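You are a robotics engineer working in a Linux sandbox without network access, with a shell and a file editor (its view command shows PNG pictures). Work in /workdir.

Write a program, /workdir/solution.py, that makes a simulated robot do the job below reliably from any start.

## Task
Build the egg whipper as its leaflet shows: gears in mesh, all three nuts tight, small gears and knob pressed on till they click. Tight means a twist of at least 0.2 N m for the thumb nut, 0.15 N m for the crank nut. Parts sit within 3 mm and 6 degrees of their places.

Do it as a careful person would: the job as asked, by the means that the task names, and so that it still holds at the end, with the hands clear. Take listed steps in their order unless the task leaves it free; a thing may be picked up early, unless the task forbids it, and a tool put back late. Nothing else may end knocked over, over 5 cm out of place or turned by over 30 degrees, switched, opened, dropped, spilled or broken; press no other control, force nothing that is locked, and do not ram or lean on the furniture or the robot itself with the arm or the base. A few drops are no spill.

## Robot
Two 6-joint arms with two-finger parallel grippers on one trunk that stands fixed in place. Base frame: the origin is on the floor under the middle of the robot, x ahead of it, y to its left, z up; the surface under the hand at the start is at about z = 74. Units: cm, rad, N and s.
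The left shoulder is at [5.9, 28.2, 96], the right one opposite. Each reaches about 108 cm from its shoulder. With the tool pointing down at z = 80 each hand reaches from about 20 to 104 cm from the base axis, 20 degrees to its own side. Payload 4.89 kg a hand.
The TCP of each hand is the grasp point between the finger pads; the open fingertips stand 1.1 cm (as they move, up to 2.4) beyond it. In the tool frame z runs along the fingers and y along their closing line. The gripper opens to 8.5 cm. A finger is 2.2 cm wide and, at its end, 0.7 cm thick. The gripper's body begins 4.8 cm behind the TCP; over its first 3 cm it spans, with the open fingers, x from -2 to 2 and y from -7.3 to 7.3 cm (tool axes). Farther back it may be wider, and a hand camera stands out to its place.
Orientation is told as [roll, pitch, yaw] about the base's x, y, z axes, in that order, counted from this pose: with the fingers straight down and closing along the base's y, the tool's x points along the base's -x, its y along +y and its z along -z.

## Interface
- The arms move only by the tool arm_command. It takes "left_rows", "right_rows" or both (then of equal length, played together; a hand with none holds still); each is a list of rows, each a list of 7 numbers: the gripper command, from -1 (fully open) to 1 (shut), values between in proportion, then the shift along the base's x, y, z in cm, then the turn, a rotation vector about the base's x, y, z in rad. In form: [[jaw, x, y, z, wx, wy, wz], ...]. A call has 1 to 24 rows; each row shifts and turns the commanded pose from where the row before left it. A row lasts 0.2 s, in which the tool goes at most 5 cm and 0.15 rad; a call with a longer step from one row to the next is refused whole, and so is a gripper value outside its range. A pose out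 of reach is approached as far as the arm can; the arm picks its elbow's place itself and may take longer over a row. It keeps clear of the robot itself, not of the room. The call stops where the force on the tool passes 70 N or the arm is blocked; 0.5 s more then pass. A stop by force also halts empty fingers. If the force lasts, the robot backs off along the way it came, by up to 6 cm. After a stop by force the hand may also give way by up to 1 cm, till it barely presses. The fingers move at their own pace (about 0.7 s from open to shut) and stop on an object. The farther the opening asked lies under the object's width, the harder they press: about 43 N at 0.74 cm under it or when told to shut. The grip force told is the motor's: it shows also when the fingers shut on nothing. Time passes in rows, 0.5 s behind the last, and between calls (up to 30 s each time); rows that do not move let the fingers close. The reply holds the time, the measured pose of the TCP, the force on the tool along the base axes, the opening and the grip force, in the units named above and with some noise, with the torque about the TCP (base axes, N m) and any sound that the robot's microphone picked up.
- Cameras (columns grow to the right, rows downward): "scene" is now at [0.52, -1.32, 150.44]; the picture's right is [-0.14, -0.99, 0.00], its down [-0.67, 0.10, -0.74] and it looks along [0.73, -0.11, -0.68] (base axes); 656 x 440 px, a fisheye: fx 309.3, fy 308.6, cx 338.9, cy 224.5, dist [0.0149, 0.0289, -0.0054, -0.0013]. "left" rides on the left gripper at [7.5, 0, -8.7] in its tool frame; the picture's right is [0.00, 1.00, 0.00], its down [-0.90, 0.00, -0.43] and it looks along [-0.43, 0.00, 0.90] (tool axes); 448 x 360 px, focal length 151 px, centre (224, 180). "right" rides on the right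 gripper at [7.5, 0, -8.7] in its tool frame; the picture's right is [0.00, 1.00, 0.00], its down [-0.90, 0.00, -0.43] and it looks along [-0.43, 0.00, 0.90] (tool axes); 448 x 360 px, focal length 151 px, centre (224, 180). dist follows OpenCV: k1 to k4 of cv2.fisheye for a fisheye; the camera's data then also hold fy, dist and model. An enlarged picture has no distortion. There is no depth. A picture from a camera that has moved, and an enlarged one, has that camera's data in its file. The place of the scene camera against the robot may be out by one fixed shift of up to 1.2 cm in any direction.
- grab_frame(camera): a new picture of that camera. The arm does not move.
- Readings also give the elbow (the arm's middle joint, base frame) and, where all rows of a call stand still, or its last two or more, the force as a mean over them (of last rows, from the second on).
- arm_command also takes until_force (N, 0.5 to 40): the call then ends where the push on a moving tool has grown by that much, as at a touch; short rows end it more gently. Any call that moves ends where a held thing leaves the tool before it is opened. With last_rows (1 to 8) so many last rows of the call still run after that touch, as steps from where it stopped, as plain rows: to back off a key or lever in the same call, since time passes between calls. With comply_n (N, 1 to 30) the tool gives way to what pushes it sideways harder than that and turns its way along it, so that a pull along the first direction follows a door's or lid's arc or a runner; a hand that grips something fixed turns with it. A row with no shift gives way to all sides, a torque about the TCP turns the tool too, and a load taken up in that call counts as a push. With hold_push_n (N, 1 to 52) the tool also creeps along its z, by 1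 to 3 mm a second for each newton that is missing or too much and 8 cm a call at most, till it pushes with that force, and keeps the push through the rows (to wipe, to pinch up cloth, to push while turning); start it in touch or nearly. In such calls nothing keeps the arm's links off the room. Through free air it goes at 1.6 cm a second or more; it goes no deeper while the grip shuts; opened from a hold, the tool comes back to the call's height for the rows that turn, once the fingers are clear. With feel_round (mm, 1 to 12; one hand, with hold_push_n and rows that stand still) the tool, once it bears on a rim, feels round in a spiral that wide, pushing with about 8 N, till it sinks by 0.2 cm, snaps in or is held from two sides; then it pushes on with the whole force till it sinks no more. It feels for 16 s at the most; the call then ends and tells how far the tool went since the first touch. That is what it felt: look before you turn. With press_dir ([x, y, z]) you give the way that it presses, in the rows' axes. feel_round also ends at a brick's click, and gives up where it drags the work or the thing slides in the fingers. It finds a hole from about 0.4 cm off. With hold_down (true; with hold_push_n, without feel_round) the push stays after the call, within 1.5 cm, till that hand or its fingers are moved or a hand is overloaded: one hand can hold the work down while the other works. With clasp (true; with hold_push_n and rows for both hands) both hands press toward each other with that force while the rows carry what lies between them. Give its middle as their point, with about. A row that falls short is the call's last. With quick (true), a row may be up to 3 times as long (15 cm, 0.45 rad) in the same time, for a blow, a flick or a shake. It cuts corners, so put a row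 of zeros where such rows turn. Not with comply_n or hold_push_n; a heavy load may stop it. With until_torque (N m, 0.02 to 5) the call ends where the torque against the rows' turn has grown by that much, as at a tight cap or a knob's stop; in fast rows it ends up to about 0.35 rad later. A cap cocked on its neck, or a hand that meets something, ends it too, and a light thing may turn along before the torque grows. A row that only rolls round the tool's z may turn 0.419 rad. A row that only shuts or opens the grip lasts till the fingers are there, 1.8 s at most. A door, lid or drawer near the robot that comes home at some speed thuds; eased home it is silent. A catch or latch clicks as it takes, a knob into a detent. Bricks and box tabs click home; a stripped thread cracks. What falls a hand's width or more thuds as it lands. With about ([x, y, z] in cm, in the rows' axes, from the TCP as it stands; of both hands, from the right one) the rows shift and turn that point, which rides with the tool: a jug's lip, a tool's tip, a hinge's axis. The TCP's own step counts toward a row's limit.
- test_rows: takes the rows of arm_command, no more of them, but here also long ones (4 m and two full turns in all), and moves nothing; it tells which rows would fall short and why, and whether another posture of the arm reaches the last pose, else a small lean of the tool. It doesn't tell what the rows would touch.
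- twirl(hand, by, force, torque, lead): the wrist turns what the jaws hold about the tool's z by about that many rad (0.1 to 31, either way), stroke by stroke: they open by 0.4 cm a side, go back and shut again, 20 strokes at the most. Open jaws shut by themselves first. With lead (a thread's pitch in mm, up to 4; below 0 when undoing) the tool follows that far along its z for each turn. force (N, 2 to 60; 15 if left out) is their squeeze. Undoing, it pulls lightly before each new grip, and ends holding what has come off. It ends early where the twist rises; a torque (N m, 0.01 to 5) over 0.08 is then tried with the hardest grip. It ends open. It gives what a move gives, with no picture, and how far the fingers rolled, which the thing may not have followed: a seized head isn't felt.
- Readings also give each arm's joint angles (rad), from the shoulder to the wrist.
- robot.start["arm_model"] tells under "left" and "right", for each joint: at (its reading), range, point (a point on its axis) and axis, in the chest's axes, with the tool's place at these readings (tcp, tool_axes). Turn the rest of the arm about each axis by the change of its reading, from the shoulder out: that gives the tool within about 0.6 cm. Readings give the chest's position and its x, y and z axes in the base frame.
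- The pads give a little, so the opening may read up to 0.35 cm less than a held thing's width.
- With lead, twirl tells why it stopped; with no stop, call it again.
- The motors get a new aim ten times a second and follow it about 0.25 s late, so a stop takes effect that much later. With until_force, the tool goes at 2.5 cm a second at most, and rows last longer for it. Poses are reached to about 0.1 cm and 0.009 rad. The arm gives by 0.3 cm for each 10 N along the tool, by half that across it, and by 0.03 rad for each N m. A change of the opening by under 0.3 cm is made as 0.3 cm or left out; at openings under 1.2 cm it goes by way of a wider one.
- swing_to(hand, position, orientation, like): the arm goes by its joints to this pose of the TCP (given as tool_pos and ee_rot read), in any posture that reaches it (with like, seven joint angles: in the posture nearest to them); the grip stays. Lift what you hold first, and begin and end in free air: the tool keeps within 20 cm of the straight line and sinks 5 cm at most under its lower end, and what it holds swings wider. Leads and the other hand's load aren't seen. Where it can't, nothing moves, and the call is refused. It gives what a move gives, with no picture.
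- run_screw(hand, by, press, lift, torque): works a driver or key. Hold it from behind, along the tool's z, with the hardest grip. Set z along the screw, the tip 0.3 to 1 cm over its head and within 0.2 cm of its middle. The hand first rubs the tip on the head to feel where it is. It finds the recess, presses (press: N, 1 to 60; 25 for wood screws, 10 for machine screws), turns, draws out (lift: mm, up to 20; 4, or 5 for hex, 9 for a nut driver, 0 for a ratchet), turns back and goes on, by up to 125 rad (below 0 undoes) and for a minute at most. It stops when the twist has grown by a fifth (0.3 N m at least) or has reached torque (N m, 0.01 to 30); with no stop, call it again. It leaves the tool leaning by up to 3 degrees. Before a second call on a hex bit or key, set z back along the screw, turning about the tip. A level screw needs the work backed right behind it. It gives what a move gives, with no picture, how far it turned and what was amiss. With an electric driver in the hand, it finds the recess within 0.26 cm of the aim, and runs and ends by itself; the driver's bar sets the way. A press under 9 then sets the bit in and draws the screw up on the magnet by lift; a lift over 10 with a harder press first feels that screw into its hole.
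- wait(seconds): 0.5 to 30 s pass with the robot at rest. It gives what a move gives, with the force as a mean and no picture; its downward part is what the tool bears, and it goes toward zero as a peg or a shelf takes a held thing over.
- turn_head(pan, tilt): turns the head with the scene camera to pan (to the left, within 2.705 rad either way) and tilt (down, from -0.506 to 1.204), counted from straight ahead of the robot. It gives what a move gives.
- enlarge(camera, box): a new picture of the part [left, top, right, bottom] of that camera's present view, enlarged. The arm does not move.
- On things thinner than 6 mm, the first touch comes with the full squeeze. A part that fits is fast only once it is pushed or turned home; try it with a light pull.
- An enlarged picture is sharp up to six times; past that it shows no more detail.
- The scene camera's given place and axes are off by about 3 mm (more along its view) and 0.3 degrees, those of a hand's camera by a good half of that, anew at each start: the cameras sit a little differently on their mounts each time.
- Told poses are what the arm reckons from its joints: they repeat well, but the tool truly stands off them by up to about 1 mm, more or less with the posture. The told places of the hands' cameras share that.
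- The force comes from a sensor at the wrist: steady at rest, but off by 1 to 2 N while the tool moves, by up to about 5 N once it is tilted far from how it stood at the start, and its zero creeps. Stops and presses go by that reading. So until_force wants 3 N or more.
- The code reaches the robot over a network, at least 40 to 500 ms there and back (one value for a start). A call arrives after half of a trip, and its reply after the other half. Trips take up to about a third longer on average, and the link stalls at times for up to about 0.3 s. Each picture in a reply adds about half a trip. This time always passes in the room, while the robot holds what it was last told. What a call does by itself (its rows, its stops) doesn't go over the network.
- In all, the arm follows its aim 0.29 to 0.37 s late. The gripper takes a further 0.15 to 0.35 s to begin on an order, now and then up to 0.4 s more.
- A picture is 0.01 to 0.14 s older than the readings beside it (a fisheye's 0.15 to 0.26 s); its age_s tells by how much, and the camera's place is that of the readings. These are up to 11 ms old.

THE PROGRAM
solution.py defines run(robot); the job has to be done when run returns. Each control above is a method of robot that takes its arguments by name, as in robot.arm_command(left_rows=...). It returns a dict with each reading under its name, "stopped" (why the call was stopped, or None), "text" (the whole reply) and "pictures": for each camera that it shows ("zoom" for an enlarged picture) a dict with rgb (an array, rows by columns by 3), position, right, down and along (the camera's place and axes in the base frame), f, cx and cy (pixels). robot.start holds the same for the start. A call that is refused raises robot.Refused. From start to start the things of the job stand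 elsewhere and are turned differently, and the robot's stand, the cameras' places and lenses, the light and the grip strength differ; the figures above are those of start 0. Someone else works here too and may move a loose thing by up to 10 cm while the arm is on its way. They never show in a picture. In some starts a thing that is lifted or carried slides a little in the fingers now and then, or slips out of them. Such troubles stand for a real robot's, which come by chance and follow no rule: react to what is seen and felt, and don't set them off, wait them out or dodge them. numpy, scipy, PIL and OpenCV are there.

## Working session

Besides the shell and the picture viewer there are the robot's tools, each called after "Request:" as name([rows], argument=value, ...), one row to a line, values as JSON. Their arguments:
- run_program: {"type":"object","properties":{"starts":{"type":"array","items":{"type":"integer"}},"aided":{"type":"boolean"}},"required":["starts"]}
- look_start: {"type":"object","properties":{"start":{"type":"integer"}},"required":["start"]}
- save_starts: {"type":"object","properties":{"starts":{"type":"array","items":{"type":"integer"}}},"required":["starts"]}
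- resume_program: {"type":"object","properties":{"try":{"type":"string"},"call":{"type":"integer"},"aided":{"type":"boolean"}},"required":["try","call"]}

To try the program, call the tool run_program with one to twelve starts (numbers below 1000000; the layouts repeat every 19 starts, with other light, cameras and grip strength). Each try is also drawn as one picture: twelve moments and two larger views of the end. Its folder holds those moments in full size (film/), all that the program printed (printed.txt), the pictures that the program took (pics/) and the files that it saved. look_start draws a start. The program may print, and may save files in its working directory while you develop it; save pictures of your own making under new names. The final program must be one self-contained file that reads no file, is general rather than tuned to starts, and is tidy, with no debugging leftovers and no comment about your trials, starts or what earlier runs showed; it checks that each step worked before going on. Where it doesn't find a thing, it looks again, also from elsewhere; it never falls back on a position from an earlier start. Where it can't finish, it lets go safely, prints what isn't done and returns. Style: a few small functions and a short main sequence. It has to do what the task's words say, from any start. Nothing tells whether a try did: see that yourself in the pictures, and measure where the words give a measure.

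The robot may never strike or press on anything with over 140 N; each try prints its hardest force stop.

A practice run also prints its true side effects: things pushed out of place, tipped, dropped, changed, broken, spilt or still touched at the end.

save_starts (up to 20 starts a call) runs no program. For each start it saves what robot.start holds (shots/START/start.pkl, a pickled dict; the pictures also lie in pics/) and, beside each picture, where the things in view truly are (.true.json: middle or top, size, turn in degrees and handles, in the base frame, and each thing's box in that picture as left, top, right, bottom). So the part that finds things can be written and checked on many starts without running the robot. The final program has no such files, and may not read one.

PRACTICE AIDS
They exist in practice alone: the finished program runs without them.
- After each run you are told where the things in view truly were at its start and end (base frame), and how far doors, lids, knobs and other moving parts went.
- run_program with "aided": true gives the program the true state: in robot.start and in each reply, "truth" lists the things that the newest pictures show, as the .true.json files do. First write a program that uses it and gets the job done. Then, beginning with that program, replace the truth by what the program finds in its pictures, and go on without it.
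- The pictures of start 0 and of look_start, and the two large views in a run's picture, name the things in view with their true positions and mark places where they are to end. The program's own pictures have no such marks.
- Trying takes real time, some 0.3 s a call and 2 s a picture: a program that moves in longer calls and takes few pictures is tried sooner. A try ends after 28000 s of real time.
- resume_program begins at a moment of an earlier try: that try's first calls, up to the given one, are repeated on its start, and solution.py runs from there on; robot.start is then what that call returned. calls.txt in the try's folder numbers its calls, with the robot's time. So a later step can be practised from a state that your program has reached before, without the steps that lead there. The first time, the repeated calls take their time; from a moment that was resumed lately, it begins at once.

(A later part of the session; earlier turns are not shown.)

```bash
cd /workdir && cat src/00_head.py src/10_geometry.py src/20_parts.py
```

```text
"""Build the egg whipper as its leaflet shows.

The parts are found in the head camera's picture. A hand camera then measures each part, first
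where it lies and again in the fingers, and measures the place where it is to go. Every seat,
click and twist is checked before the next step. Lengths are in cm, poses are 4 x 4 matrices.
"""
import itertools
import re
from contextlib import suppress
from dataclasses import dataclass, field, replace
from functools import cached_property

import cv2
import numpy as np
from numpy import array, pi
from numpy.linalg import inv, norm
from scipy.optimize import least_squares
from scipy.spatial.transform import Rotation

TABLE = 74.0
UP = array([0.0, 0.0, 1.0])


class Trouble(Exception):
    """A step did not work."""


class NoWay(Trouble):
    """An arm cannot get to where it is wanted."""
# ---------------------------------------------------------------- geometry

def unit(v):
    return v / (norm(v, axis=-1, keepdims=True) + 1e-9)


def wrap(angle, period=2 * pi):
    return (angle + period / 2) % period - period / 2


def pose(place=(0, 0, 0), turn=(0, 0, 0)):
    """One pose or many, from places and rotation vectors."""
    place, turn = np.broadcast_arrays(array(place, float), array(turn, float))
    out = np.zeros(place.shape[:-1] + (4, 4))
    out[..., :3, :3] = Rotation.from_rotvec(turn.reshape(-1, 3).copy()).as_matrix().reshape(place.shape + (3,))
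    out[..., :3, 3], out[..., 3, 3] = place, 1
    return out


def spin(yaw):
    return pose(turn=np.multiply.outer(yaw, UP))


def shift(x=0, y=0, z=0):
    return pose((x, y, z))


def combined(firsts, seconds):
    """Each of the first poses, followed by each of the second."""
    return (np.reshape(firsts, (-1, 1, 4, 4)) @ seconds).reshape(-1, 4, 4)


def turned(frame, vectors):
    return vectors @ np.swapaxes(frame[..., :3, :3], -1, -2)


def moved(frame, points):
    return turned(frame, points) + frame[..., None, :3, 3]


def turn_of(frame):
    return Rotation.from_matrix(frame[..., :3, :3]).as_rotvec()


def yaw_of(frame):
    return np.arctan2(frame[..., 1, 0] - frame[..., 0, 1], frame[..., 0, 0] + frame[..., 1, 1])


def nudged(frame, change):
    """The pose shifted by change[:3] and turned about its own origin by change[3:]."""
    out = pose(turn=change[..., 3:]) @ frame
    out[..., :3, 3] = frame[:3, 3] + change[..., :3]
    return out


def grid(*axes):
    return np.stack(np.meshgrid(*axes, indexing="ij"), -1).reshape(-1, len(axes))


def block(half_x, half_y, bottom, top, x=0.0, y=0.0, corner=0.0):
    """An upright box with rounded corners."""
    return [x, y, half_x, half_y, corner, bottom, top]


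def drum(radius, bottom, top, x=0.0, y=0.0):
    return block(radius, radius, bottom, top, x, y, radius)


def distance(points, blocks):
    """Signed distance from points to the nearest of the blocks."""
    x, y, half_x, half_y, corner, bottom, top = array(blocks, "f4").T
    points = points.astype("f4")
    dx = abs(points[..., :1] - x) - half_x + corner
    dy = abs(points[..., 1:2] - y) - half_y + corner
    flat = np.hypot(dx.clip(0), dy.clip(0)) + np.maximum(dx, dy).clip(max=0) - corner
    tall = np.maximum(bottom - points[..., 2:], points[..., 2:] - top)
    return (np.hypot(flat.clip(0), tall.clip(0)) + np.maximum(flat, tall).clip(max=0)).min(-1)


# An edge is a row: point (3), direction (3), the side from which it shows (3), and, for the
# outline of a round flank, how far it stands off the point as seen from the camera (1).

def ring(radius, z, x=0.0, y=0.0, side=0, count=36, lid=0):
    angle = np.arange(count) * 2 * pi / count
    out = np.c_[np.cos(angle), np.sin(angle), 0 * angle]
    return np.c_[radius * out + [x, y, z], np.cross(UP, out), side * out + lid * UP, 0 * angle]


def line(start, end, count, side=0):
    start, end = array(start, float), array(end, float)
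    along, share = unit(end - start), (np.arange(count)[:, None] + 0.5) / count
    return np.c_[start + share * (end - start), np.tile([*along, *(side * np.cross(along, UP)), 0], (count, 1))]


def flank(radius, bottom, top_radius, top, x=0.0, y=0.0, count=5):
    axis = line((x, y, bottom), (x, y, top), count)[:, :9]
    radii = np.linspace(radius, top_radius, 2 * count + 1)[1::2]
    return np.r_[np.c_[axis, radii], np.c_[axis, -radii]]


def lathed(*corners):
    """All the edges of a round body, from the radius and height of each corner of its outline."""
    flanks = [flank(*low, *high, count=int(2 + 2 * (high[1] - low[1]))) for low, high in itertools.pairwise(corners) if high[1] > low[1]]
    return np.vstack(flanks + [ring(radius, z, count=int(20 + 10 * radius)) for radius, z in corners])


def frame_edges(half_x, half_y, z, x=0.0, y=0.0, corner=0.0, side=0, counts=(12, 8)):
    """The outline of a rounded rectangle."""
    rows = []
    for quarter in range(4):
        a, b = (half_y, half_x) if quarter % 2 else (half_x, half_y)
        piece = [line((corner - a, -b, z), (a - corner, -b, z), counts[quarter % 2], side)]
        if corner:
            piece.append(ring(corner, z, a - corner, b - corner, side, 16)[1:4])
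        rows.append(placed(shift(x, y) @ spin(quarter * pi / 2), np.vstack(piece)))
    return np.vstack(rows)


def teeth(count, root, tip, z, lid=0):
    tooth = np.r_[line((root, -0.2, z), (tip - 0.3, -0.19, z), 2), line((root, 0.2, z), (tip - 0.3, 0.19, z), 2),
                  line((tip, -0.1, z), (tip, 0.1, z), 1)]
    tooth[:, 8] = lid
    return np.vstack(placed(spin(np.arange(count) * 2 * pi / count), tooth))


def placed(frame, edges):
    stand_off = np.broadcast_to(edges[:, 9:], frame.shape[:-2] + (len(edges), 1))
    return np.concatenate([moved(frame, edges[:, :3]), turned(frame, edges[:, 3:6]),
                           turned(frame, edges[:, 6:9]), stand_off], -1)
# ---------------------------------------------------------------- the parts

ACROSS, EITHER_SIDE = (0, pi), (0.45, -0.45)
STEEP = (0, -0.3, 0.3, -0.55, 0.55, -0.68, 0.68, -0.85, 0.85, -1.07, 1.07)


@dataclass
class Grip:
    """How the fingers take a thing, in its own frame."""
    point: tuple                 # the middle between the pads
    width: float
    below: float                 # how far the fingertips reach below that point
    yaws: tuple = tuple(np.arange(24) * pi / 12)
    pitches: tuple = (0, -0.2, 0.2, -0.35, 0.35, -0.5, 0.5)
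    lean: float = 0.0            # the slope of the faces that the pads lie on
    asides: tuple = (0.45,)      # how far off the pads' middle line the point may lie, toward their lower edge
    short: float = 0.0           # how far short of its seat it is when the fingertips meet the host
    loose: bool = False          # whether the fingers just pinch it, at any turn and whatever its width there


@dataclass(eq=False)
class Kind:
    """What a sort of thing looks like, in its own frame: z up, the origin in its underside."""
    name: str
    blocks: list                 # its solid body
    edges: list
    spots: dict                  # colour name: points that show this colour
    period: float = 0.0          # the range of turns about z that look different; 0 if round
    rests: list = field(default_factory=lambda: [shift()])
    lean: float = 0.0            # how far it may lean where it lies
    step: float = 0.0            # how finely the table is searched for it; by its size if 0
    grip: Grip = None
    pinch: Grip = None           # for tight places, where its grip does not serve
    midway: np.ndarray = None    # how it is put down on the way from lying head down to standing
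    sharpness: float = 0.0       # the least that its edges have in a close view

    def __post_init__(self):
        self.edges = np.vstack(self.edges)
        self.spots = {colour: np.vstack(rows)[:, :3] for colour, rows in self.spots.items()}
        self.height = max(b[6] for b in self.blocks)
        self.radius = max(np.hypot(abs(b[0]) + b[2] - b[4], abs(b[1]) + b[3] - b[4]) + b[4] for b in self.blocks)
        self.step = self.step or np.clip(self.radius / 10, 0.3, 2.0)
        self.middle = next(iter(self.spots.values())).mean(0)
        self.span = norm(self.edges[:, :3] - self.middle, axis=1).max()


POSTS = [(-8.2, 0.0), (8.2, 0.0)]
BEATER_HOLES = [(-2.1, -2.0), (2.1, -2.0)]
SHAFT, FUNNEL_HOLE, CRANK_PIN = (-3.55, 3.41), (3.5, 3.0), (5.55, 0.0)

BASE = Kind(
    "base",
    [block(10.5, 7.2, 0, 1.6, corner=3), *(drum(0.8, 1.6, 9.2, *at) for at in POSTS),
     *(drum(0.4, 9.2, 14.4, *at) for at in POSTS)],
    [frame_edges(10.52, 7.22, 1.32, corner=3), ring(6.06, 2.28), ring(5.79, 2.28),
     frame_edges(3, 0.6, 1.38, y=-7.82, counts=(8, 2))[:10],
     *(rows for at in POSTS for rows in (ring(0.3, 14.4, *at, count=20), ring(0.4, 14.3, *at, count=20), ring(0.8, 9.2, *at, count=16),
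                                         flank(0.4, 9.6, 0.4, 12.8, *at), flank(0.8, 3, 0.8, 9, *at)))],
    {"red": [frame_edges(9.7, 6.5, 1.6, corner=3, counts=(3, 1))[::2], ring(3, 1.6, count=4)],
     "orange": [line((-3, -8.0, 1.38), (3, -8.0, 1.38), 4)]}, 2 * pi)
BOWL = Kind(
    "bowl", [drum(5.5, 0, 0.2), *(drum(0.7, 0, 7.5, *at) for at in ring(5.7, 0, count=20)[:, :2])],
    [ring(6.31, 7.66, count=60), ring(6.17, 7.66, count=60), ring(5.43, 0.35, count=30)],
    {"glass": [ring(3.5, 0.3, count=8), ring(6.18, 7.55, count=12)]},
    grip=Grip((0, 6.0, 6.6), 0.3, 1.0, pitches=(0,), lean=-0.09))
DECK = Kind(
    "deck",
    [block(9.7, 6.6, 0, 0.5, corner=3), block(3, 0.27, 0.5, 2.5, y=-6.13), drum(0.45, 0.5, 2.1, *SHAFT)],
    [frame_edges(9.7, 6.6, 0.5, corner=3), ring(0.85, 0.5, *FUNNEL_HOLE, count=20),
     frame_edges(3, 0.27, 2.5, y=-6.13, counts=(6, 1)), *(ring(0.455, 0.5, *at, count=16) for at in POSTS),
     *(ring(1.54, 0.5, *at, count=24) for at in BEATER_HOLES)],
    {"white": [frame_edges(8.9, 5.2, 0.5, corner=2, counts=(3, 2))[::2], ring(0.8, 0.5, y=2, count=2)],
     "orange": [line((-3, -6.13, 2.3), (3, -6.13, 2.3), 3)]}, 2 * pi,
    [shift(z=0.7)], lean=0.1, grip=Grip((0, -6.13, 1.7), 0.54, 0.9, ACROSS, (0,)))
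BRIDGE = Kind(
    "bridge", [block(9.7, 2.87, 0, 0.8, y=1.865, corner=1.2)],
    [frame_edges(9.7, 2.87, 0.8, y=1.865, corner=1.2, counts=(16, 5)), ring(0.925, 0.8, *SHAFT, count=24),
     ring(0.85, 0.8, *FUNNEL_HOLE, count=24), *(ring(0.5, 0.8, *at, count=20) for at in POSTS)],
    {"slate": [frame_edges(9.0, 2.2, 0.8, y=1.865, counts=(5, 1))]}, 2 * pi, [shift(z=1.0)], lean=0.05,
    grip=Grip((0, 1.865, 0.5), 5.74, 1.0, ACROSS, (0,)))
BEATER = Kind(
    "beater", [drum(1.2, 0, 5.9), drum(1.48, 5.9, 6.5), drum(1.78, 6.5, 7.3), drum(0.39, 7.3, 8.5)],
    [ring(1.78, 7.3, count=48), ring(1.78, 6.5, side=1), ring(0.29, 8.55, count=12), flank(0.39, 7.4, 0.39, 8.3, count=3)],
    {"ivory": [ring(1.2, 7.3, count=8)]}, rests=[shift(), shift(z=0.8)],
    grip=Grip((0, 0, 7.0), 3.56, 1.3, short=0.75))
SMALL_GEAR = Kind(
    "small gear", [drum(2.3, 0, 0.5), drum(1.62, 0, 1.0), drum(0.87, 1.0, 1.6)],
    [ring(0.87, 1.6), ring(0.42, 1.6, count=24), teeth(12, 1.75, 2.38, 0.6)],
    {"blue": [ring(1.3, 1.0, count=8)]}, pi / 6, grip=Grip((0, 0, 1.4), 1.74, 0.3, pitches=(0, -0.2, 0.2, -0.3, 0.3)))
LARGE_GEAR = Kind(
    "large gear", [drum(3.7, 0, 0.8), drum(3.03, 0, 1.6), drum(1.1, 1.6, 2.2), drum(0.8, 2.2, 7.0),
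                   drum(0.5, 7.0, 7.9), drum(0.3, 7.9, 9.07)],
    [ring(3.02, 1.7, count=40), ring(0.7, 7.04, count=20), flank(0.8, 2.5, 0.8, 6.8, count=8),
     ring(0.2, 9.08, count=24), ring(0.3, 8.98, side=-1, lid=0.2, count=24), flank(0.3, 8.1, 0.3, 8.9, count=3),
     teeth(20, 3.15, 3.78, 1.0, lid=1)],
    {"orange": [ring(2.2, 1.6, count=10)]}, pi / 10, grip=Grip((0, 0, 5.8), 1.6, 1.2))
SQUARE_END = np.vstack([frame_edges(0.45, 0.45, z, side=side, counts=(6, 6)) for z, side in ((7.04, 1), (7.8, 0))])
SLEEVE = Kind(
    "sleeve", [drum(0.88, 0, 2.7)],
    [ring(0.88, 2.7), ring(0.45, 2.7, count=24), flank(0.9, 0.2, 0.9, 2.5), ring(0.88, 0, side=1, count=20)],
    {"grey": [ring(0.66, 2.7, count=4), line((0, 0, 0.2), (0, 0, 1.6), 3)]}, grip=Grip((0, 0, 2.1), 1.8, 0.8))
THUMB_NUT = Kind(
    "thumb nut", [drum(1.37, 0.45, 1.5), drum(0.9, 0, 0.45)],
    [ring(1.36, 1.5), ring(0.42, 1.5, count=24), ring(1.37, 0.48, side=1, count=24)],
    {"brass": [ring(0.9, 1.5, count=6)], "dark": [ring(0.1, 1.4, count=2)]}, grip=Grip((0, 0, 1.0), 2.76, 0.6))
CRANK = Kind(
    "crank", [block(3.72, 0.98, 0, 1.0, x=2.72), drum(0.4, 1.0, 2.45, *CRANK_PIN)],
    [frame_edges(3.72, 0.98, 1.0, x=2.72, counts=(12, 5)), frame_edges(0.49, 0.49, 1.0, counts=(5, 5)),
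     ring(0.27, 2.45, *CRANK_PIN, count=16), flank(0.4, 1.1, 0.4, 2.3, *CRANK_PIN, count=3)],
    {"silver": [line((0.8, 0, 1), (5, 0, 1), 5)]}, 2 * pi, grip=Grip((2.4, 0, 0.7), 1.96, 0.5, ACROSS))
CRANK_NUT = Kind(
    "crank nut", [drum(1.21, 0.44, 1.16), drum(0.8, 0, 1.56)],
    [ring(1.21, 1.16, side=-1), ring(1.22, 0.44, side=1), flank(1.22, 0.5, 1.22, 1.1, count=2), ring(0.8, 1.56, count=16)],
    {"black": [ring(0.7, 1.2, count=6)]}, grip=Grip((0, 0, 0.85), 2.44, 0.6))
KNOB = Kind(
    "knob", [drum(1.14, 0, 3.0), drum(0.7, 3.0, 3.25)],
    [flank(1.15, 0.1, 1.15, 1.45), flank(1.16, 1.6, 1.3, 2.36, count=4), flank(1.3, 2.4, 1.15, 2.98, count=4),
     flank(1.1, 3.03, 0.62, 3.28, count=3), ring(1.15, 0, side=1, count=28), ring(1.15, 0, lid=-1, count=20),
     ring(1.15, 1.55, side=1, count=16), ring(1.3, 2.38, side=-1, lid=0.2, count=24), ring(1.14, 3.0, side=1, count=16),
     ring(1.14, 3.0, lid=1, count=12), ring(0.42, 0, lid=-1, count=12)],
    {"brown": [line((0, 0, 0.2), (0, 0, 3.2), 5)]}, rests=[pose((-1.7, 0, 1.15), (0, pi / 2 - 0.06, 0)), shift()], step=0.4,
    grip=Grip((0, 0, 2.3), 2.6, 1.9, pitches=STEEP))
FUNNEL = Kind(
    "funnel", [drum(0.7, 0, 4.4), drum(1.6, 4.9, 5.5), drum(2.68, 5.6, 6.68)],
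    [ring(2.7, 6.68, count=48), ring(2.43, 6.68, count=48), ring(2.66, 5.6, side=1), flank(0.7, 0.1, 0.7, 3.0)],
    {"green": [ring(1.7, 6.3, count=8)]}, rests=[shift(), shift(z=2.8)], grip=Grip((0, 0, 6.2), 5.4, 1.1))
STRAINER = Kind(
    "strainer", [drum(2.69, 0.9, 1.83), drum(2.2, 0, 0.9)],
    [ring(2.71, 1.83, count=48), ring(2.43, 1.83, count=48), ring(2.68, 0.89, side=1)],
    {"yellow": [ring(2.57, 1.8, count=8), ring(0.6, 1.0, count=3)]}, grip=Grip((0, 0, 1.5), 5.4, 1.25, short=0.65))

LEAFLET = Kind(
    "leaflet", [block(7.9 - 0.6 * step, 21, 0, 2.2 * step + 1.3, x=7.7 + 0.6 * step) for step in range(12)],
    [line((0, -21, 0.2), (0, 21, 0.2), 16), line((14.5, -21, 26.5), (14.5, 21, 26.5), 16),
     *(line((0, y, 0.2), (14.5, y, 26.5), 12) for y in (-21, 21))],
    {"paper": [*(line((1, y, 2), (14, y, 25.6), 4) for y in (-19.5, 0, 19.5)), line((0.5, -20, 1), (0.5, 20, 1), 6)],
     "wood": [line((-1.2, -20, 0), (-1.2, 20, 0), 8)]}, pi / 3)
RACK = Kind(
    "rack", [block(10.0, 2.5, 6.3, 7.3), *(block(0.6, 2.2, 0, 6.3, x) for x in (-9, 9)), *(block(0.8, 4.1, 0, 0.9, x) for x in (-9, 9))],
    [frame_edges(9.7, 2.5, 7.3, counts=(8, 4)), *(ring(radius, 7.3, x, count=10) for radius, x in ((1.68, -6), (1.68, 0), (1.02, 6))),
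     *(frame_edges(0.8, 4.1, 0.6, x, counts=(1, 3)) for x in (-9, 9)),
     *(line((x, y, 1), (x, y, 4.5), 3) for x in (-9.35, -8.6, 8.6, 9.35) for y in (-2.2, 2.2))],
    {"shade": [grid((-9, 9), (-1.5, 0, 1.5), (1.5, 3))], "wood": [frame_edges(9.2, 2.1, 7.3, counts=(3, 1))]},
    pi / 3, [spin(-pi / 2), spin(pi / 2)], step=0.6)
STAND = Kind(       # in the frame of the bridge, which lies on it
    "stand", [*(block(0.6, 11.85, 0, 1.4, x, -6.25) for x in (-6, 6)), *(block(5.4, 0.6, 0, 0.7, y=y) for y in (-16.1, 3.6))],
    [*(frame_edges(0.6, 11.85, 1.4, x, -6.25, counts=(2, 20)) for x in (-6, 6)), line((-5, -16.7, 0.7), (5, -16.7, 0.7), 12)],
    {"wood": [grid((-6, 6), (-16, 4), [1.4])]})
EGGS = list(itertools.product((-5.9, 0, 5.9), (-2.93, 2.93)))
EGG_TRAY = Kind(
    "egg tray", [block(9.6, 6.4, 0, 2.6), block(8.2, 5.2, 2.6, 7.0, corner=2.2)],
    [rows for at in EGGS for rows in (flank(1.8, 3.4, 2.2, 4.4, *at, count=2), flank(2.2, 4.4, 1.8, 5.8, *at, count=2),
                                      ring(2.0, 5.3, *at, side=-1, count=10))],
    {"paper": [ring(1.2, 5.0, *at, count=3) for at in EGGS]}, pi)

WOOD = (0.32, -0.44)             # the hue of the table in a warm light
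TINT_NOISE = array([0.15, 0.06, 0.06], "f4")
# Lowest and highest brightness, red over green and blue over green: logarithms, taken against the table.
COLOURS = {
    "red": [(-0.7, 0.2, 0.1), (0.1, 0.8, 0.3)], "orange": [(-0.6, 0.12, -0.55), (0.15, 0.5, 0.03)],
    "yellow": [(-0.9, -0.2, -1.1), (0.4, 0.15, -0.25)], "green": [(-1.2, -0.75, -0.35), (-0.3, -0.42, -0.05)],
    "blue": [(-0.9, -0.7, 0.48), (0.0, -0.33, 0.8)], "brown": [(-0.9, 0.04, -0.3), (-0.15, 0.22, -0.04)],
    "white": [(0.2, -0.25, 0.18), (0.7, -0.14, 0.3)], "silver": [(-0.2, -0.25, 0.2), (0.7, -0.13, 0.34)],
    "grey": [(-0.7, -0.25, 0.19), (0.2, -0.12, 0.32)], "slate": [(-0.85, -0.24, 0.2), (-0.3, -0.13, 0.33)],
    "black": [(-1.7, -0.24, 0.2), (-0.5, -0.13, 0.33)], "glass": [(-0.1, -0.22, 0.1), (0.5, -0.08, 0.28)],
    "ivory": [(-0.3, -0.25, 0.16), (0.7, -0.12, 0.3)],
    "rust": [(-0.8, 0.25, -0.9), (0.15, 0.55, -0.1)], "bare": [(-0.15, -0.04, -0.05), (0.2, 0.04, 0.06)],
    "brass": [(-0.9, -0.22, -1.1), (0.6, 0.15, 0.15)], "dark": [(-3.0, -0.4, -1.2), (-0.6, 0.5, 0.4)],
    "shade": [(-1.0, 0.12, -0.33), (-0.35, 0.25, -0.13)],
    "paper": [(-0.6, -0.22, 0.15), (0.5, -0.08, 0.3)], "wood": [(-0.8, -0.05, -0.1), (0.3, 0.1, 0.08)]}

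PLATES = [BRIDGE, DECK, BASE]


def resting(edges, point, turn):
    """The pose in which a body with these edges lies on the table, turned so and with the point over the origin."""
    frame = turn @ pose(-array(point))
    return shift(z=-moved(frame, edges[:, :3])[:, 2].min()) @ frame


def tumbled(kind, edges, radius, z, *tilts, midway=None, **details):
    """A round kind as it looks from all sides, also resting at these tilts, and gripped where it has this radius."""
    def leaning(tilt):
        return resting(np.vstack(edges), (0, 0, z), pose(turn=(0, tilt, 0)))

    details.setdefault("spots", {next(iter(kind.spots)): ring(0.6 * radius, z, count=8)})
    return replace(kind, edges=edges, rests=kind.rests + [leaning(tilt) for tilt in tilts], midway=leaning(midway or tilts[0]), sharpness=0.27,
                   grip=Grip((0, 0, z), 2 * radius, 1.3, tuple(np.arange(12) * pi / 6), STEEP, asides=EITHER_SIDE), **details)


def pinched(kind):
    """The kind with a grip that only serves to take it out of a tight place."""
    grip = kind.pinch or Grip(kind.grip.point, min(kind.grip.width + 2.4, 7.0), 0.6, pitches=STEEP, asides=EITHER_SIDE)
    return replace(kind, grip=replace(grip, loose=True))


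def tumbled_crank():
    """The crank as it looks from all sides; it is turned over by its ends."""
    edges = np.r_[CRANK.edges, placed(shift(z=-1), CRANK.edges[CRANK.edges[:, 2] == 1])]
    turns = [*pose(turn=(0, pi / 2, 0)) @ spin([pi / 2, -pi / 2]), pose(turn=(0, pi + 0.226, 0))]
    rests = [resting(edges, (2.72, 0, 0.5), turn) for turn in turns]
    return replace(CRANK, edges=edges, spots={"silver": line((0.8, 0, 0.5), (5, 0, 0.5), 5)},
                   rests=CRANK.rests + rests, midway=rests[0],
                   grip=Grip((2.72, 0, 0.5), 7.44, 1.3, (pi / 2, -pi / 2), STEEP, asides=EITHER_SIDE))


WHISK = [(0.45, 0.05), (1.05, 0.65), (1.27, 1.75), (0.95, 2.9), (0.24, 3.9), (0.22, 5.2)]
# What a part is looked for as, once it has been dropped.
TUMBLED = {kind.name: kind for kind in (
    replace(DECK, lean=0.2), replace(BRIDGE, lean=0.2), tumbled_crank(),
    replace(KNOB, rests=[*KNOB.rests, pose(KNOB.height * UP, (0, pi, 0))], midway=KNOB.rests[0]),
    tumbled(BEATER, [lathed((1.25, 5.3), (1.48, 5.85), (1.48, 6.5), (1.78, 6.5), (1.78, 7.3), (0.39, 7.3), (0.39, 8.4)),
                     *(flank(*low, *high, count=8) for low, high in itertools.pairwise(WHISK))], 1.78, 6.9, 1.483,
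            spots={"ivory": np.r_[ring(1.1, 6.9, count=4), ring(0.9, 5.8, count=4), line((0, 0, 4), (0, 0, 8.2), 4)],
                   "wood": grid([0], (-1.1, 1.1), (4.0, 4.6))},
            blocks=[drum(0.2, 0, 5.3), drum(0.9, 0.7, 2.8), drum(1.25, 5.3, 5.9), *BEATER.blocks[1:]]),
    tumbled(SMALL_GEAR, [lathed((0.45, 0), (1.62, 0), (1.62, 1.0), (0.87, 1.0), (0.87, 1.6), (0.42, 1.6)),
                         teeth(12, 1.75, 2.38, 0.25)], 2.36, 0.25, 1.25, pi),
    tumbled(LARGE_GEAR, [LARGE_GEAR.edges, lathed((0.52, 0), (1.7, 0), (1.7, 0.8)), lathed((1.1, 1.7), (1.1, 2.3))],
            0.8, 5.9, 2.02, midway=0.42, spots={"rust": ring(2.2, 1.2, count=10)},
            pinch=Grip((0, 2.9, 1.2), 2.0, 0.9, pitches=(0, -0.3, 0.3), lean=-pi / 2),
            blocks=[drum(1.7, 0, 0.8), drum(3.6, 0.8, 1.0), drum(3.03, 0.8, 1.6), *LARGE_GEAR.blocks[2:]]),
    tumbled(SLEEVE, [lathed((0.45, 0), (0.88, 0), (0.88, 2.7), (0.45, 2.7)), flank(0.9, 0, 0.9, 2.7, count=24)], 0.9, 1.35, pi / 2),
    tumbled(THUMB_NUT, [lathed((0.5, 0), (0.78, 0), (0.78, 0.45), (1.35, 0.45), (1.36, 1.5), (0.42, 1.5))], 1.38, 0.9, pi / 2, pi),
    tumbled(CRANK_NUT, [lathed((0.38, 0), (0.7, 0), (0.7, 0.44), (1.21, 0.44), (1.21, 1.16), (0.8, 1.56))], 1.22, 0.8, pi / 2, pi),
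    tumbled(FUNNEL, [lathed((0.45, 0.1), (0.7, 0.5), (0.72, 4.25), (2.68, 5.55), (2.7, 6.68), (2.43, 6.68))], 2.7, 6.15, pi / 2, 1.2, pi),
    tumbled(STRAINER, [lathed((1.5, 0), (2.38, 0.89), (2.68, 0.89), (2.71, 1.83), (2.43, 1.83))], 2.7, 1.3, pi / 2, pi))}

SEARCH_ORDER = [RACK, BEATER, BEATER, BASE, DECK, BRIDGE, LARGE_GEAR, SMALL_GEAR, SMALL_GEAR, FUNNEL, BOWL, LEAFLET, EGG_TRAY,
                STRAINER, CRANK, THUMB_NUT, THUMB_NUT, SLEEVE, SLEEVE, CRANK_NUT, KNOB]
UPRIGHT = {kind.name: kind for kind in SEARCH_ORDER}
LEAST_SCORE = {LARGE_GEAR: 0.2, BEATER: 0.65, CRANK: 0.5, THUMB_NUT: 0.6, SLEEVE: 0.5, CRANK_NUT: 0.55}
```

```bash
cd /workdir && cat src/70_steps.py
```

```text
# ---------------------------------------------------------------- mounting a part

def remeasure(bench, view, part, spread, above=-1.0):
    """Measure a mounted part anew; a plate takes the whole assembly along. Returns whether it showed well."""
    frame, support = refine([view], part.kind, part.pose, spread, bench.hiding(part), above=above)
    if support > 0.5:
        shift_part(bench, part, frame)
    return support > 0.5


def shift_part(bench, part, frame):
    change = frame @ inv(part.pose)
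    for thing in bench.things:
        if thing is part or thing.mounted and part.kind in PLATES:
            thing.pose = change @ thing.pose


def measure_assembly(bench, arm):
    """Measure where the whipper stands, by its topmost plate; returns whether it was about where it had been."""
    plate = next(thing for kind in PLATES for thing in bench.all(kind, mounted=True))
    kind, spread = plate.kind, (0.5, 0.5, 0.03, 0.002, 0.002, 0.06)
    if remeasure(bench, arm.look(plate.middle, kind.span), plate, spread):
        return True
    view = arm.look(plate.middle, kind.span + 12)
    for _, frame in candidates(view, kind, square(plate.pose[:3, 3], 12), 1, [shift(z=plate.pose[2, 3] - TABLE)]):
        shift_part(bench, plate, shift(*frame[:2, 3], plate.pose[2, 3]) @ spin(yaw_of(frame)))
    return False


def sight(bench, arm, step, host):
    """Measure the assembly and then the host, from above the place where the load is to go."""
    for _ in range(3):
        seat = best_seat(bench, arm, step.seats(host))
        bench.go_over(arm, shift(z=step.entry) @ seat @ inv(arm.hold), moved(host.pose, step.marks))
        if measure_assembly(bench, arm):
            break
    else:
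        raise Trouble("the whipper is not where it was")
    if host.kind is CRANK:
        turn_to_fit(arm.look(host.pose[:3, 3], CRANK.radius + 0.5), host, CRANK.edges, 0.3)
    points = moved(host.pose, step.marks)
    view = arm.look(points.mean(0), norm(points - points.mean(0), axis=1).max() + 1.2)
    spread = (0.25, 0.25, 0.03, 0.002, 0.002, 0.03 if host.kind is CRANK else 0.002)
    if not remeasure(bench, view, host, spread, step.marks[:, 2].min() - 2.5) and host.kind not in PLATES:
        raise Trouble(f"the {host.kind.name} does not show well")
    if step.kind is CRANK:
        turn_to_fit(view, host, SQUARE_END, 0.04)


def turn_to_fit(view, thing, edges, blur):
    """Turn a thing about its own axis to where the edges fit the view best."""
    poses = thing.pose @ spin(np.arange(720) * pi / 360)
    thing.pose = poses[edge_score(view, edges, poses, blur).argmax()]


def meshed(bench, arm, seat):
    """The seat, turned so that a gear in the hand meets the gaps of its neighbour."""
    mates = bench.all(SMALL_GEAR, mounted=True)
    if arm.load.kind not in (SMALL_GEAR, LARGE_GEAR) or not mates:
        return seat
    mate, tooth = min(mates, key=lambda gear: norm((gear.pose - seat)[:2, 3])), arm.load.kind.period
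    remeasure(bench, arm.look(mate.middle, 3), mate, (0.1, 0.1, 0.03, 0.002, 0.002, 0.27))
    bearing = np.arctan2(*(seat - mate.pose)[1::-1, 3])
    wanted = bearing + pi + tooth * (0.5 - (yaw_of(mate.pose) - bearing) / mate.kind.period)
    return seat @ spin(wrap(wanted - yaw_of(seat), tooth))


def line_up(arm, goal):
    """Bring the load to the goal by what the camera sees of it, in the smallest steps that the arm can make."""
    for attempt in range(5):
        check_hold(arm)
        turn = turn_of(goal @ inv(arm.load.pose))
        turn = 0.009 * np.round(turn / 0.009) * (abs(turn) > 0.005 + 0.002 * attempt)
        target = nudged(arm.aim, np.r_[0, 0, 0, turn])
        way = (goal - target @ arm.hold)[:3, 3]
        way = 0.1 * np.round(way / 0.1) * (abs(way) > array([0.055, 0.055, 0.2]) + 0.005 * attempt)
        if not (way.any() or turn.any()):
            return
        arm.move(pose(way) @ target, 1.0)


def lower_into(arm, seat, step):
    """Lower the load into its seat; where it catches, push gently, then feel round. Returns whether it got there."""
    def height():
        return (arm.tool @ arm.hold - seat)[2, 3] - proud

    if arm.overreach() > 0.3:
        raise Trouble(f"the {step.kind.name} has ridden up in the fingers")
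    proud = max(step.proud, arm.short())
    feel_down(arm, height(), 0.6, 6.0)
    for rows, feeling in ((14, {}), (2, {"feel_round": 3}), (2, {"feel_round": 3})):
        if height() > 0.3 and arm.holds():
            arm.follow([arm.aim] * rows, hold_push_n=8, press_dir=[0, 0, -1], **feeling)
    if not arm.holds():
        raise Trouble(f"the {step.kind.name} has left the fingers")
    if -0.5 < height() < 0.3:
        return True
    arm.lift(step.entry + 1 - proud - height(), 0.5)
    return False


def insert(bench, arm, step, host):
    """Put the load into its seat on the host, and keep hold of it."""
    for _ in range(3):
        sight(bench, arm, step, host)
        seat = meshed(bench, arm, best_seat(bench, arm, step.seats(host)))
        above = shift(z=step.entry + 1) @ seat
        check_hold(arm)
        bench.travel(arm, above @ inv(arm.hold))
        line_up(arm, above)
        arm.sounds.clear()
        if lower_into(arm, seat, step):
            return
    raise Trouble(f"the {step.kind.name} does not go in")


def press(bench, arm, step):
    """Push the load on until it clicks."""
    for force in (30, 38):
        if "snap" not in arm.sounds:
            arm.lift(-1.8, 0.15, until_force=force)
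    if "snap" not in arm.sounds:
        raise Trouble(f"the {arm.load.kind.name} does not click")


def screw(bench, arm, step, twist):
    """Run the nut in the fingers down its thread until it takes well over the twist; the hand follows it down."""
    seated, rolled = arm.aim[2, 3] + arm.overreach() - step.proud, 0.0
    for _ in range(6):
        reply = arm.twirl(31, torque=1.4 * twist, lead=THREAD_PITCH)
        rolled, why = rolled + reply.get("fingers rolled", 0), reply["stopped"] or ""
        arm.open_to(step.kind.grip.width + 1.2)
        arm.lift(seated + step.proud * max(1 - rolled / THREAD_ROLL, 0) - arm.aim[2, 3])
        if "rose to the torque" in why or any(float(held) > 1.15 * twist for held in re.findall(r"([\d.]+) N m", why)):
            return
    bench.faults.append(f"the {step.kind.name} is not tight")


def tighten_thumb_nut(bench, arm, step):
    screw(bench, arm, step, 0.2)


def tighten_crank_nut(bench, arm, step):
    """The other hand stands in the crank's way while the nut is tightened; then the crank is turned as in the leaflet."""
    crank, other = bench.all(CRANK, mounted=True)[0], bench.other(arm)
    stop = pose((4.6, 0, 0.5), (0, pi / 3, 0)) @ spin(array(ACROSS)) @ DOWN @ shift(z=-fingertip(0))
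    tools = combined(crank.pose @ ANY_TURN[2:-1], stop)
    costs = awkwardness(bench, other, tools, 0) + awkwardness(bench, other, tools @ shift(z=-9), 0)
    costs += 0.1 * abs(tools[:, 1, 3] - 24 * tools[:, 1, 2] - other.shoulder[1])
    if not np.isfinite(costs.min()):
        raise Trouble("the other hand cannot reach the crank")
    tool, other.jaw = tools[costs.argmin()], 1.0
    bench.travel(other, tool @ shift(z=-9))
    other.move(tool, 1.5)
    screw(bench, arm, step, 0.15)
    with suppress(Trouble):
        other.move(tool @ shift(z=-9), 1.5)
        bench.park(other)
        wanted = yaw_of(bench.all(BASE, mounted=True)[0].pose) + CRANK_BEARING
        crank.pose = crank.pose @ spin(wanted - yaw_of(crank.pose))
        turn_gears(bench, arm, (np.arctan2(*-tool[1::-1, 2]) + 0.35 - wanted - 0.1) % (2 * pi) + 0.1)


def turn_gears(bench, arm, angle):
    """Turn the gears by the crank nut; teeth that catch on each other are freed by a short turn back."""
    at_nut, meshing = arm.aim, True
    for _ in range(6):
        angle -= arm.twirl(angle if meshing else -0.4).get("fingers rolled", angle)
        arm.lift(3.0)
        meshing = in_mesh(bench, arm)
        bench.travel(arm, shift(z=3.0) @ at_nut)
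        arm.move(at_nut)
        if meshing and angle < 0.6:
            break
    if not meshing:
        bench.faults.append("the gears are not in mesh")


def in_mesh(bench, arm):
    """Look at the small gears: one that stands tooth on tooth with its neighbour leans away from its place."""
    gears = bench.all(SMALL_GEAR, mounted=True)
    bench.go_over(arm, arm.aim, np.vstack([gear.outline for gear in gears]))
    measure_assembly(bench, arm)
    for gear in gears:
        view = arm.look(gear.middle, SMALL_GEAR.span + 1)
        frame, support = refine([view], SMALL_GEAR, gear.pose, (0.3, 0.3, 0.3, 0.15, 0.15, 0.27), bench.hiding(gear))
        if support > 0.6 and norm((frame - gear.pose)[:2] @ (0, 0, SMALL_GEAR.height, 1)) > 0.42:
            return False
    return True


def confirm(bench, arm, thing, step, host):
    """See that the part, let go of, sits where it should; in doubt, measure the assembly and look again from above.

    For a part that has clicked or been tightened, that is proof enough.
    """
    spread = (0.2, 0.2, 0.3, 0.03, 0.03 + step.droop / 4, 0.03 + step.droop / 4)
    for in_doubt in (False, True):
        if in_doubt:
            bench.go_over(arm, arm.aim, thing.outline, thing)
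            measure_assembly(bench, arm)
        seat = step.seats(host)[0]
        seat = seat if thing.kind in PLATES else seat @ spin(yaw_of(thing.pose) - yaw_of(seat))
        view = arm.look(thing.middle, thing.kind.span + 1)
        frame, support = refine([view], thing.kind, seat @ pose(turn=(0, step.droop, 0)), spread, bench.hiding(thing), axes=seat)
        if support > 0.55 and norm((frame - seat)[:3, 3]) < 0.45:
            thing.pose, thing.mounted = seat, True
            shift_part(bench, thing, shift(*frame[:2, 3], seat[2, 3]) @ spin(yaw_of(frame)))
            return
    if not step.finish:
        raise Trouble(f"the {thing.kind.name} does not sit in its place")
    thing.pose, thing.mounted = seat, True


# ---------------------------------------------------------------- the leaflet's steps

@dataclass
class Step:
    kind: Kind
    host: Kind                   # what it goes on
    place: tuple                 # where it ends, in the host's frame
    entry: float                 # how far above that place it first meets the host
    marks: np.ndarray            # the points of the host that it has to find its way over or into
    proud: float = 0.0           # how far above its place it comes to rest by itself
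    finish: object = None        # what takes it the rest of the way
    which: int = 0               # which of the hosts
    droop: float = 0.0           # how far it sags about its y until it is screwed down

    def seats(self, host):
        turns = {DECK: ANY_TURN[:1], BRIDGE: ANY_TURN[:1], CRANK: ANY_TURN[::6]}.get(self.kind, ANY_TURN)
        return host.pose @ shift(*self.place) @ turns


def rim(radius, z, *places):
    return np.vstack([ring(radius, z, *at, count=8)[:, :3] for at in places or [(0, 0)]])


THREAD_PITCH = 1.25              # mm
THREAD_ROLL = 38.0               # about how far a nut turns from the end of its thread to its seat
CRANK_BEARING = 3.4              # on the base: over its foot, and away from the funnel
STEPS = [
    Step(BOWL, BASE, (0, 0, 1.6), 12.8, rim(6, 2.3)),
    Step(DECK, BASE, (0, 0, 9.2), 5.2, rim(0.35, 14.4, *POSTS)),
    *(Step(BEATER, DECK, (*at, -5.95), 6.5, rim(1.54, 0.5, at)) for at in BEATER_HOLES),
    *(Step(SMALL_GEAR, BEATER, (0, 0, 7.3), 1.2, rim(1.3, 7.4), 0.1, press, which) for which in (0, 1)),
    Step(LARGE_GEAR, DECK, (*SHAFT, 0.5), 2.4, np.r_[rim(0.4, 2.1, SHAFT), rim(0.8, 0.5, FUNNEL_HOLE)]),
    *(Step(SLEEVE, BASE, (*at, 9.7), 4.7, rim(0.35, 14.4, at)) for at in POSTS),
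    Step(BRIDGE, BASE, (0, 0, 12.4), 6.4, rim(0.35, 14.4, *POSTS)),
    *(Step(THUMB_NUT, BASE, (*at, 13.2), 1.2, rim(0.35, 14.4, at), 0.77, tighten_thumb_nut) for at in POSTS),
    Step(CRANK, LARGE_GEAR, (0, 0, 7.04), 2.05, rim(0.6, 8.0), droop=0.2),
    Step(CRANK_NUT, LARGE_GEAR, (0, 0, 8.04), 1.05, rim(0.3, 9.1), 0.6, tighten_crank_nut),
    Step(KNOB, CRANK, (*CRANK_PIN, 1.0), 1.45, rim(0.9, 2.45, CRANK_PIN), 0.1, press),
    Step(FUNNEL, BRIDGE, (*FUNNEL_HOLE, -3.5), 4.3, rim(0.85, 0.8, FUNNEL_HOLE)),
    Step(STRAINER, FUNNEL, (0, 0, 5.8), 0.9, rim(2.6, 6.7))]


def mount(bench, step):
    host = bench.all(step.host, mounted=True)[step.which]
    arm = fetch(bench, step.kind, step.seats(host), upright=bool(step.finish))
    insert(bench, arm, step, host)
    if step.finish:
        step.finish(bench, arm, step)
    confirm(bench, arm, let_go(arm), step, host)
    bench.tried.clear()


def persist(bench, action, *details):
    """Do the action; after trouble, free the hands and try again. Returns whether it was done."""
    for attempt in range(10):
        try:
            if attempt:
                free_hands(bench)
            action(bench, *details)
            return True
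        except (Trouble, bench.robot.Refused) as trouble:
            print(f"Trouble: {trouble}.")
    return False


def withdraw(bench):
    """Let go of whatever is still held, on the table or on what lies below it, and take both arms away."""
    with suppress(Trouble, bench.robot.Refused):
        free_hands(bench)
    for arm in sorted(bench.arms, key=lambda arm: not arm.load):
        with suppress(Trouble, bench.robot.Refused):
            if arm.load:
                feel_down(arm, arm.tool[2, 3] - TABLE)
                let_go(arm)
            bench.park(arm)


def run(robot):
    bench, to_do = Bench(robot), list(STEPS)
    if persist(bench, take_stock):
        while to_do and persist(bench, mount, to_do[0]):
            to_do.pop(0)
    withdraw(bench)
    faults = bench.faults + [f"the {step.kind.name} is not mounted" for step in to_do]
    print(f"Not done: {', '.join(faults)}." if faults else "The egg whipper is built.")
```

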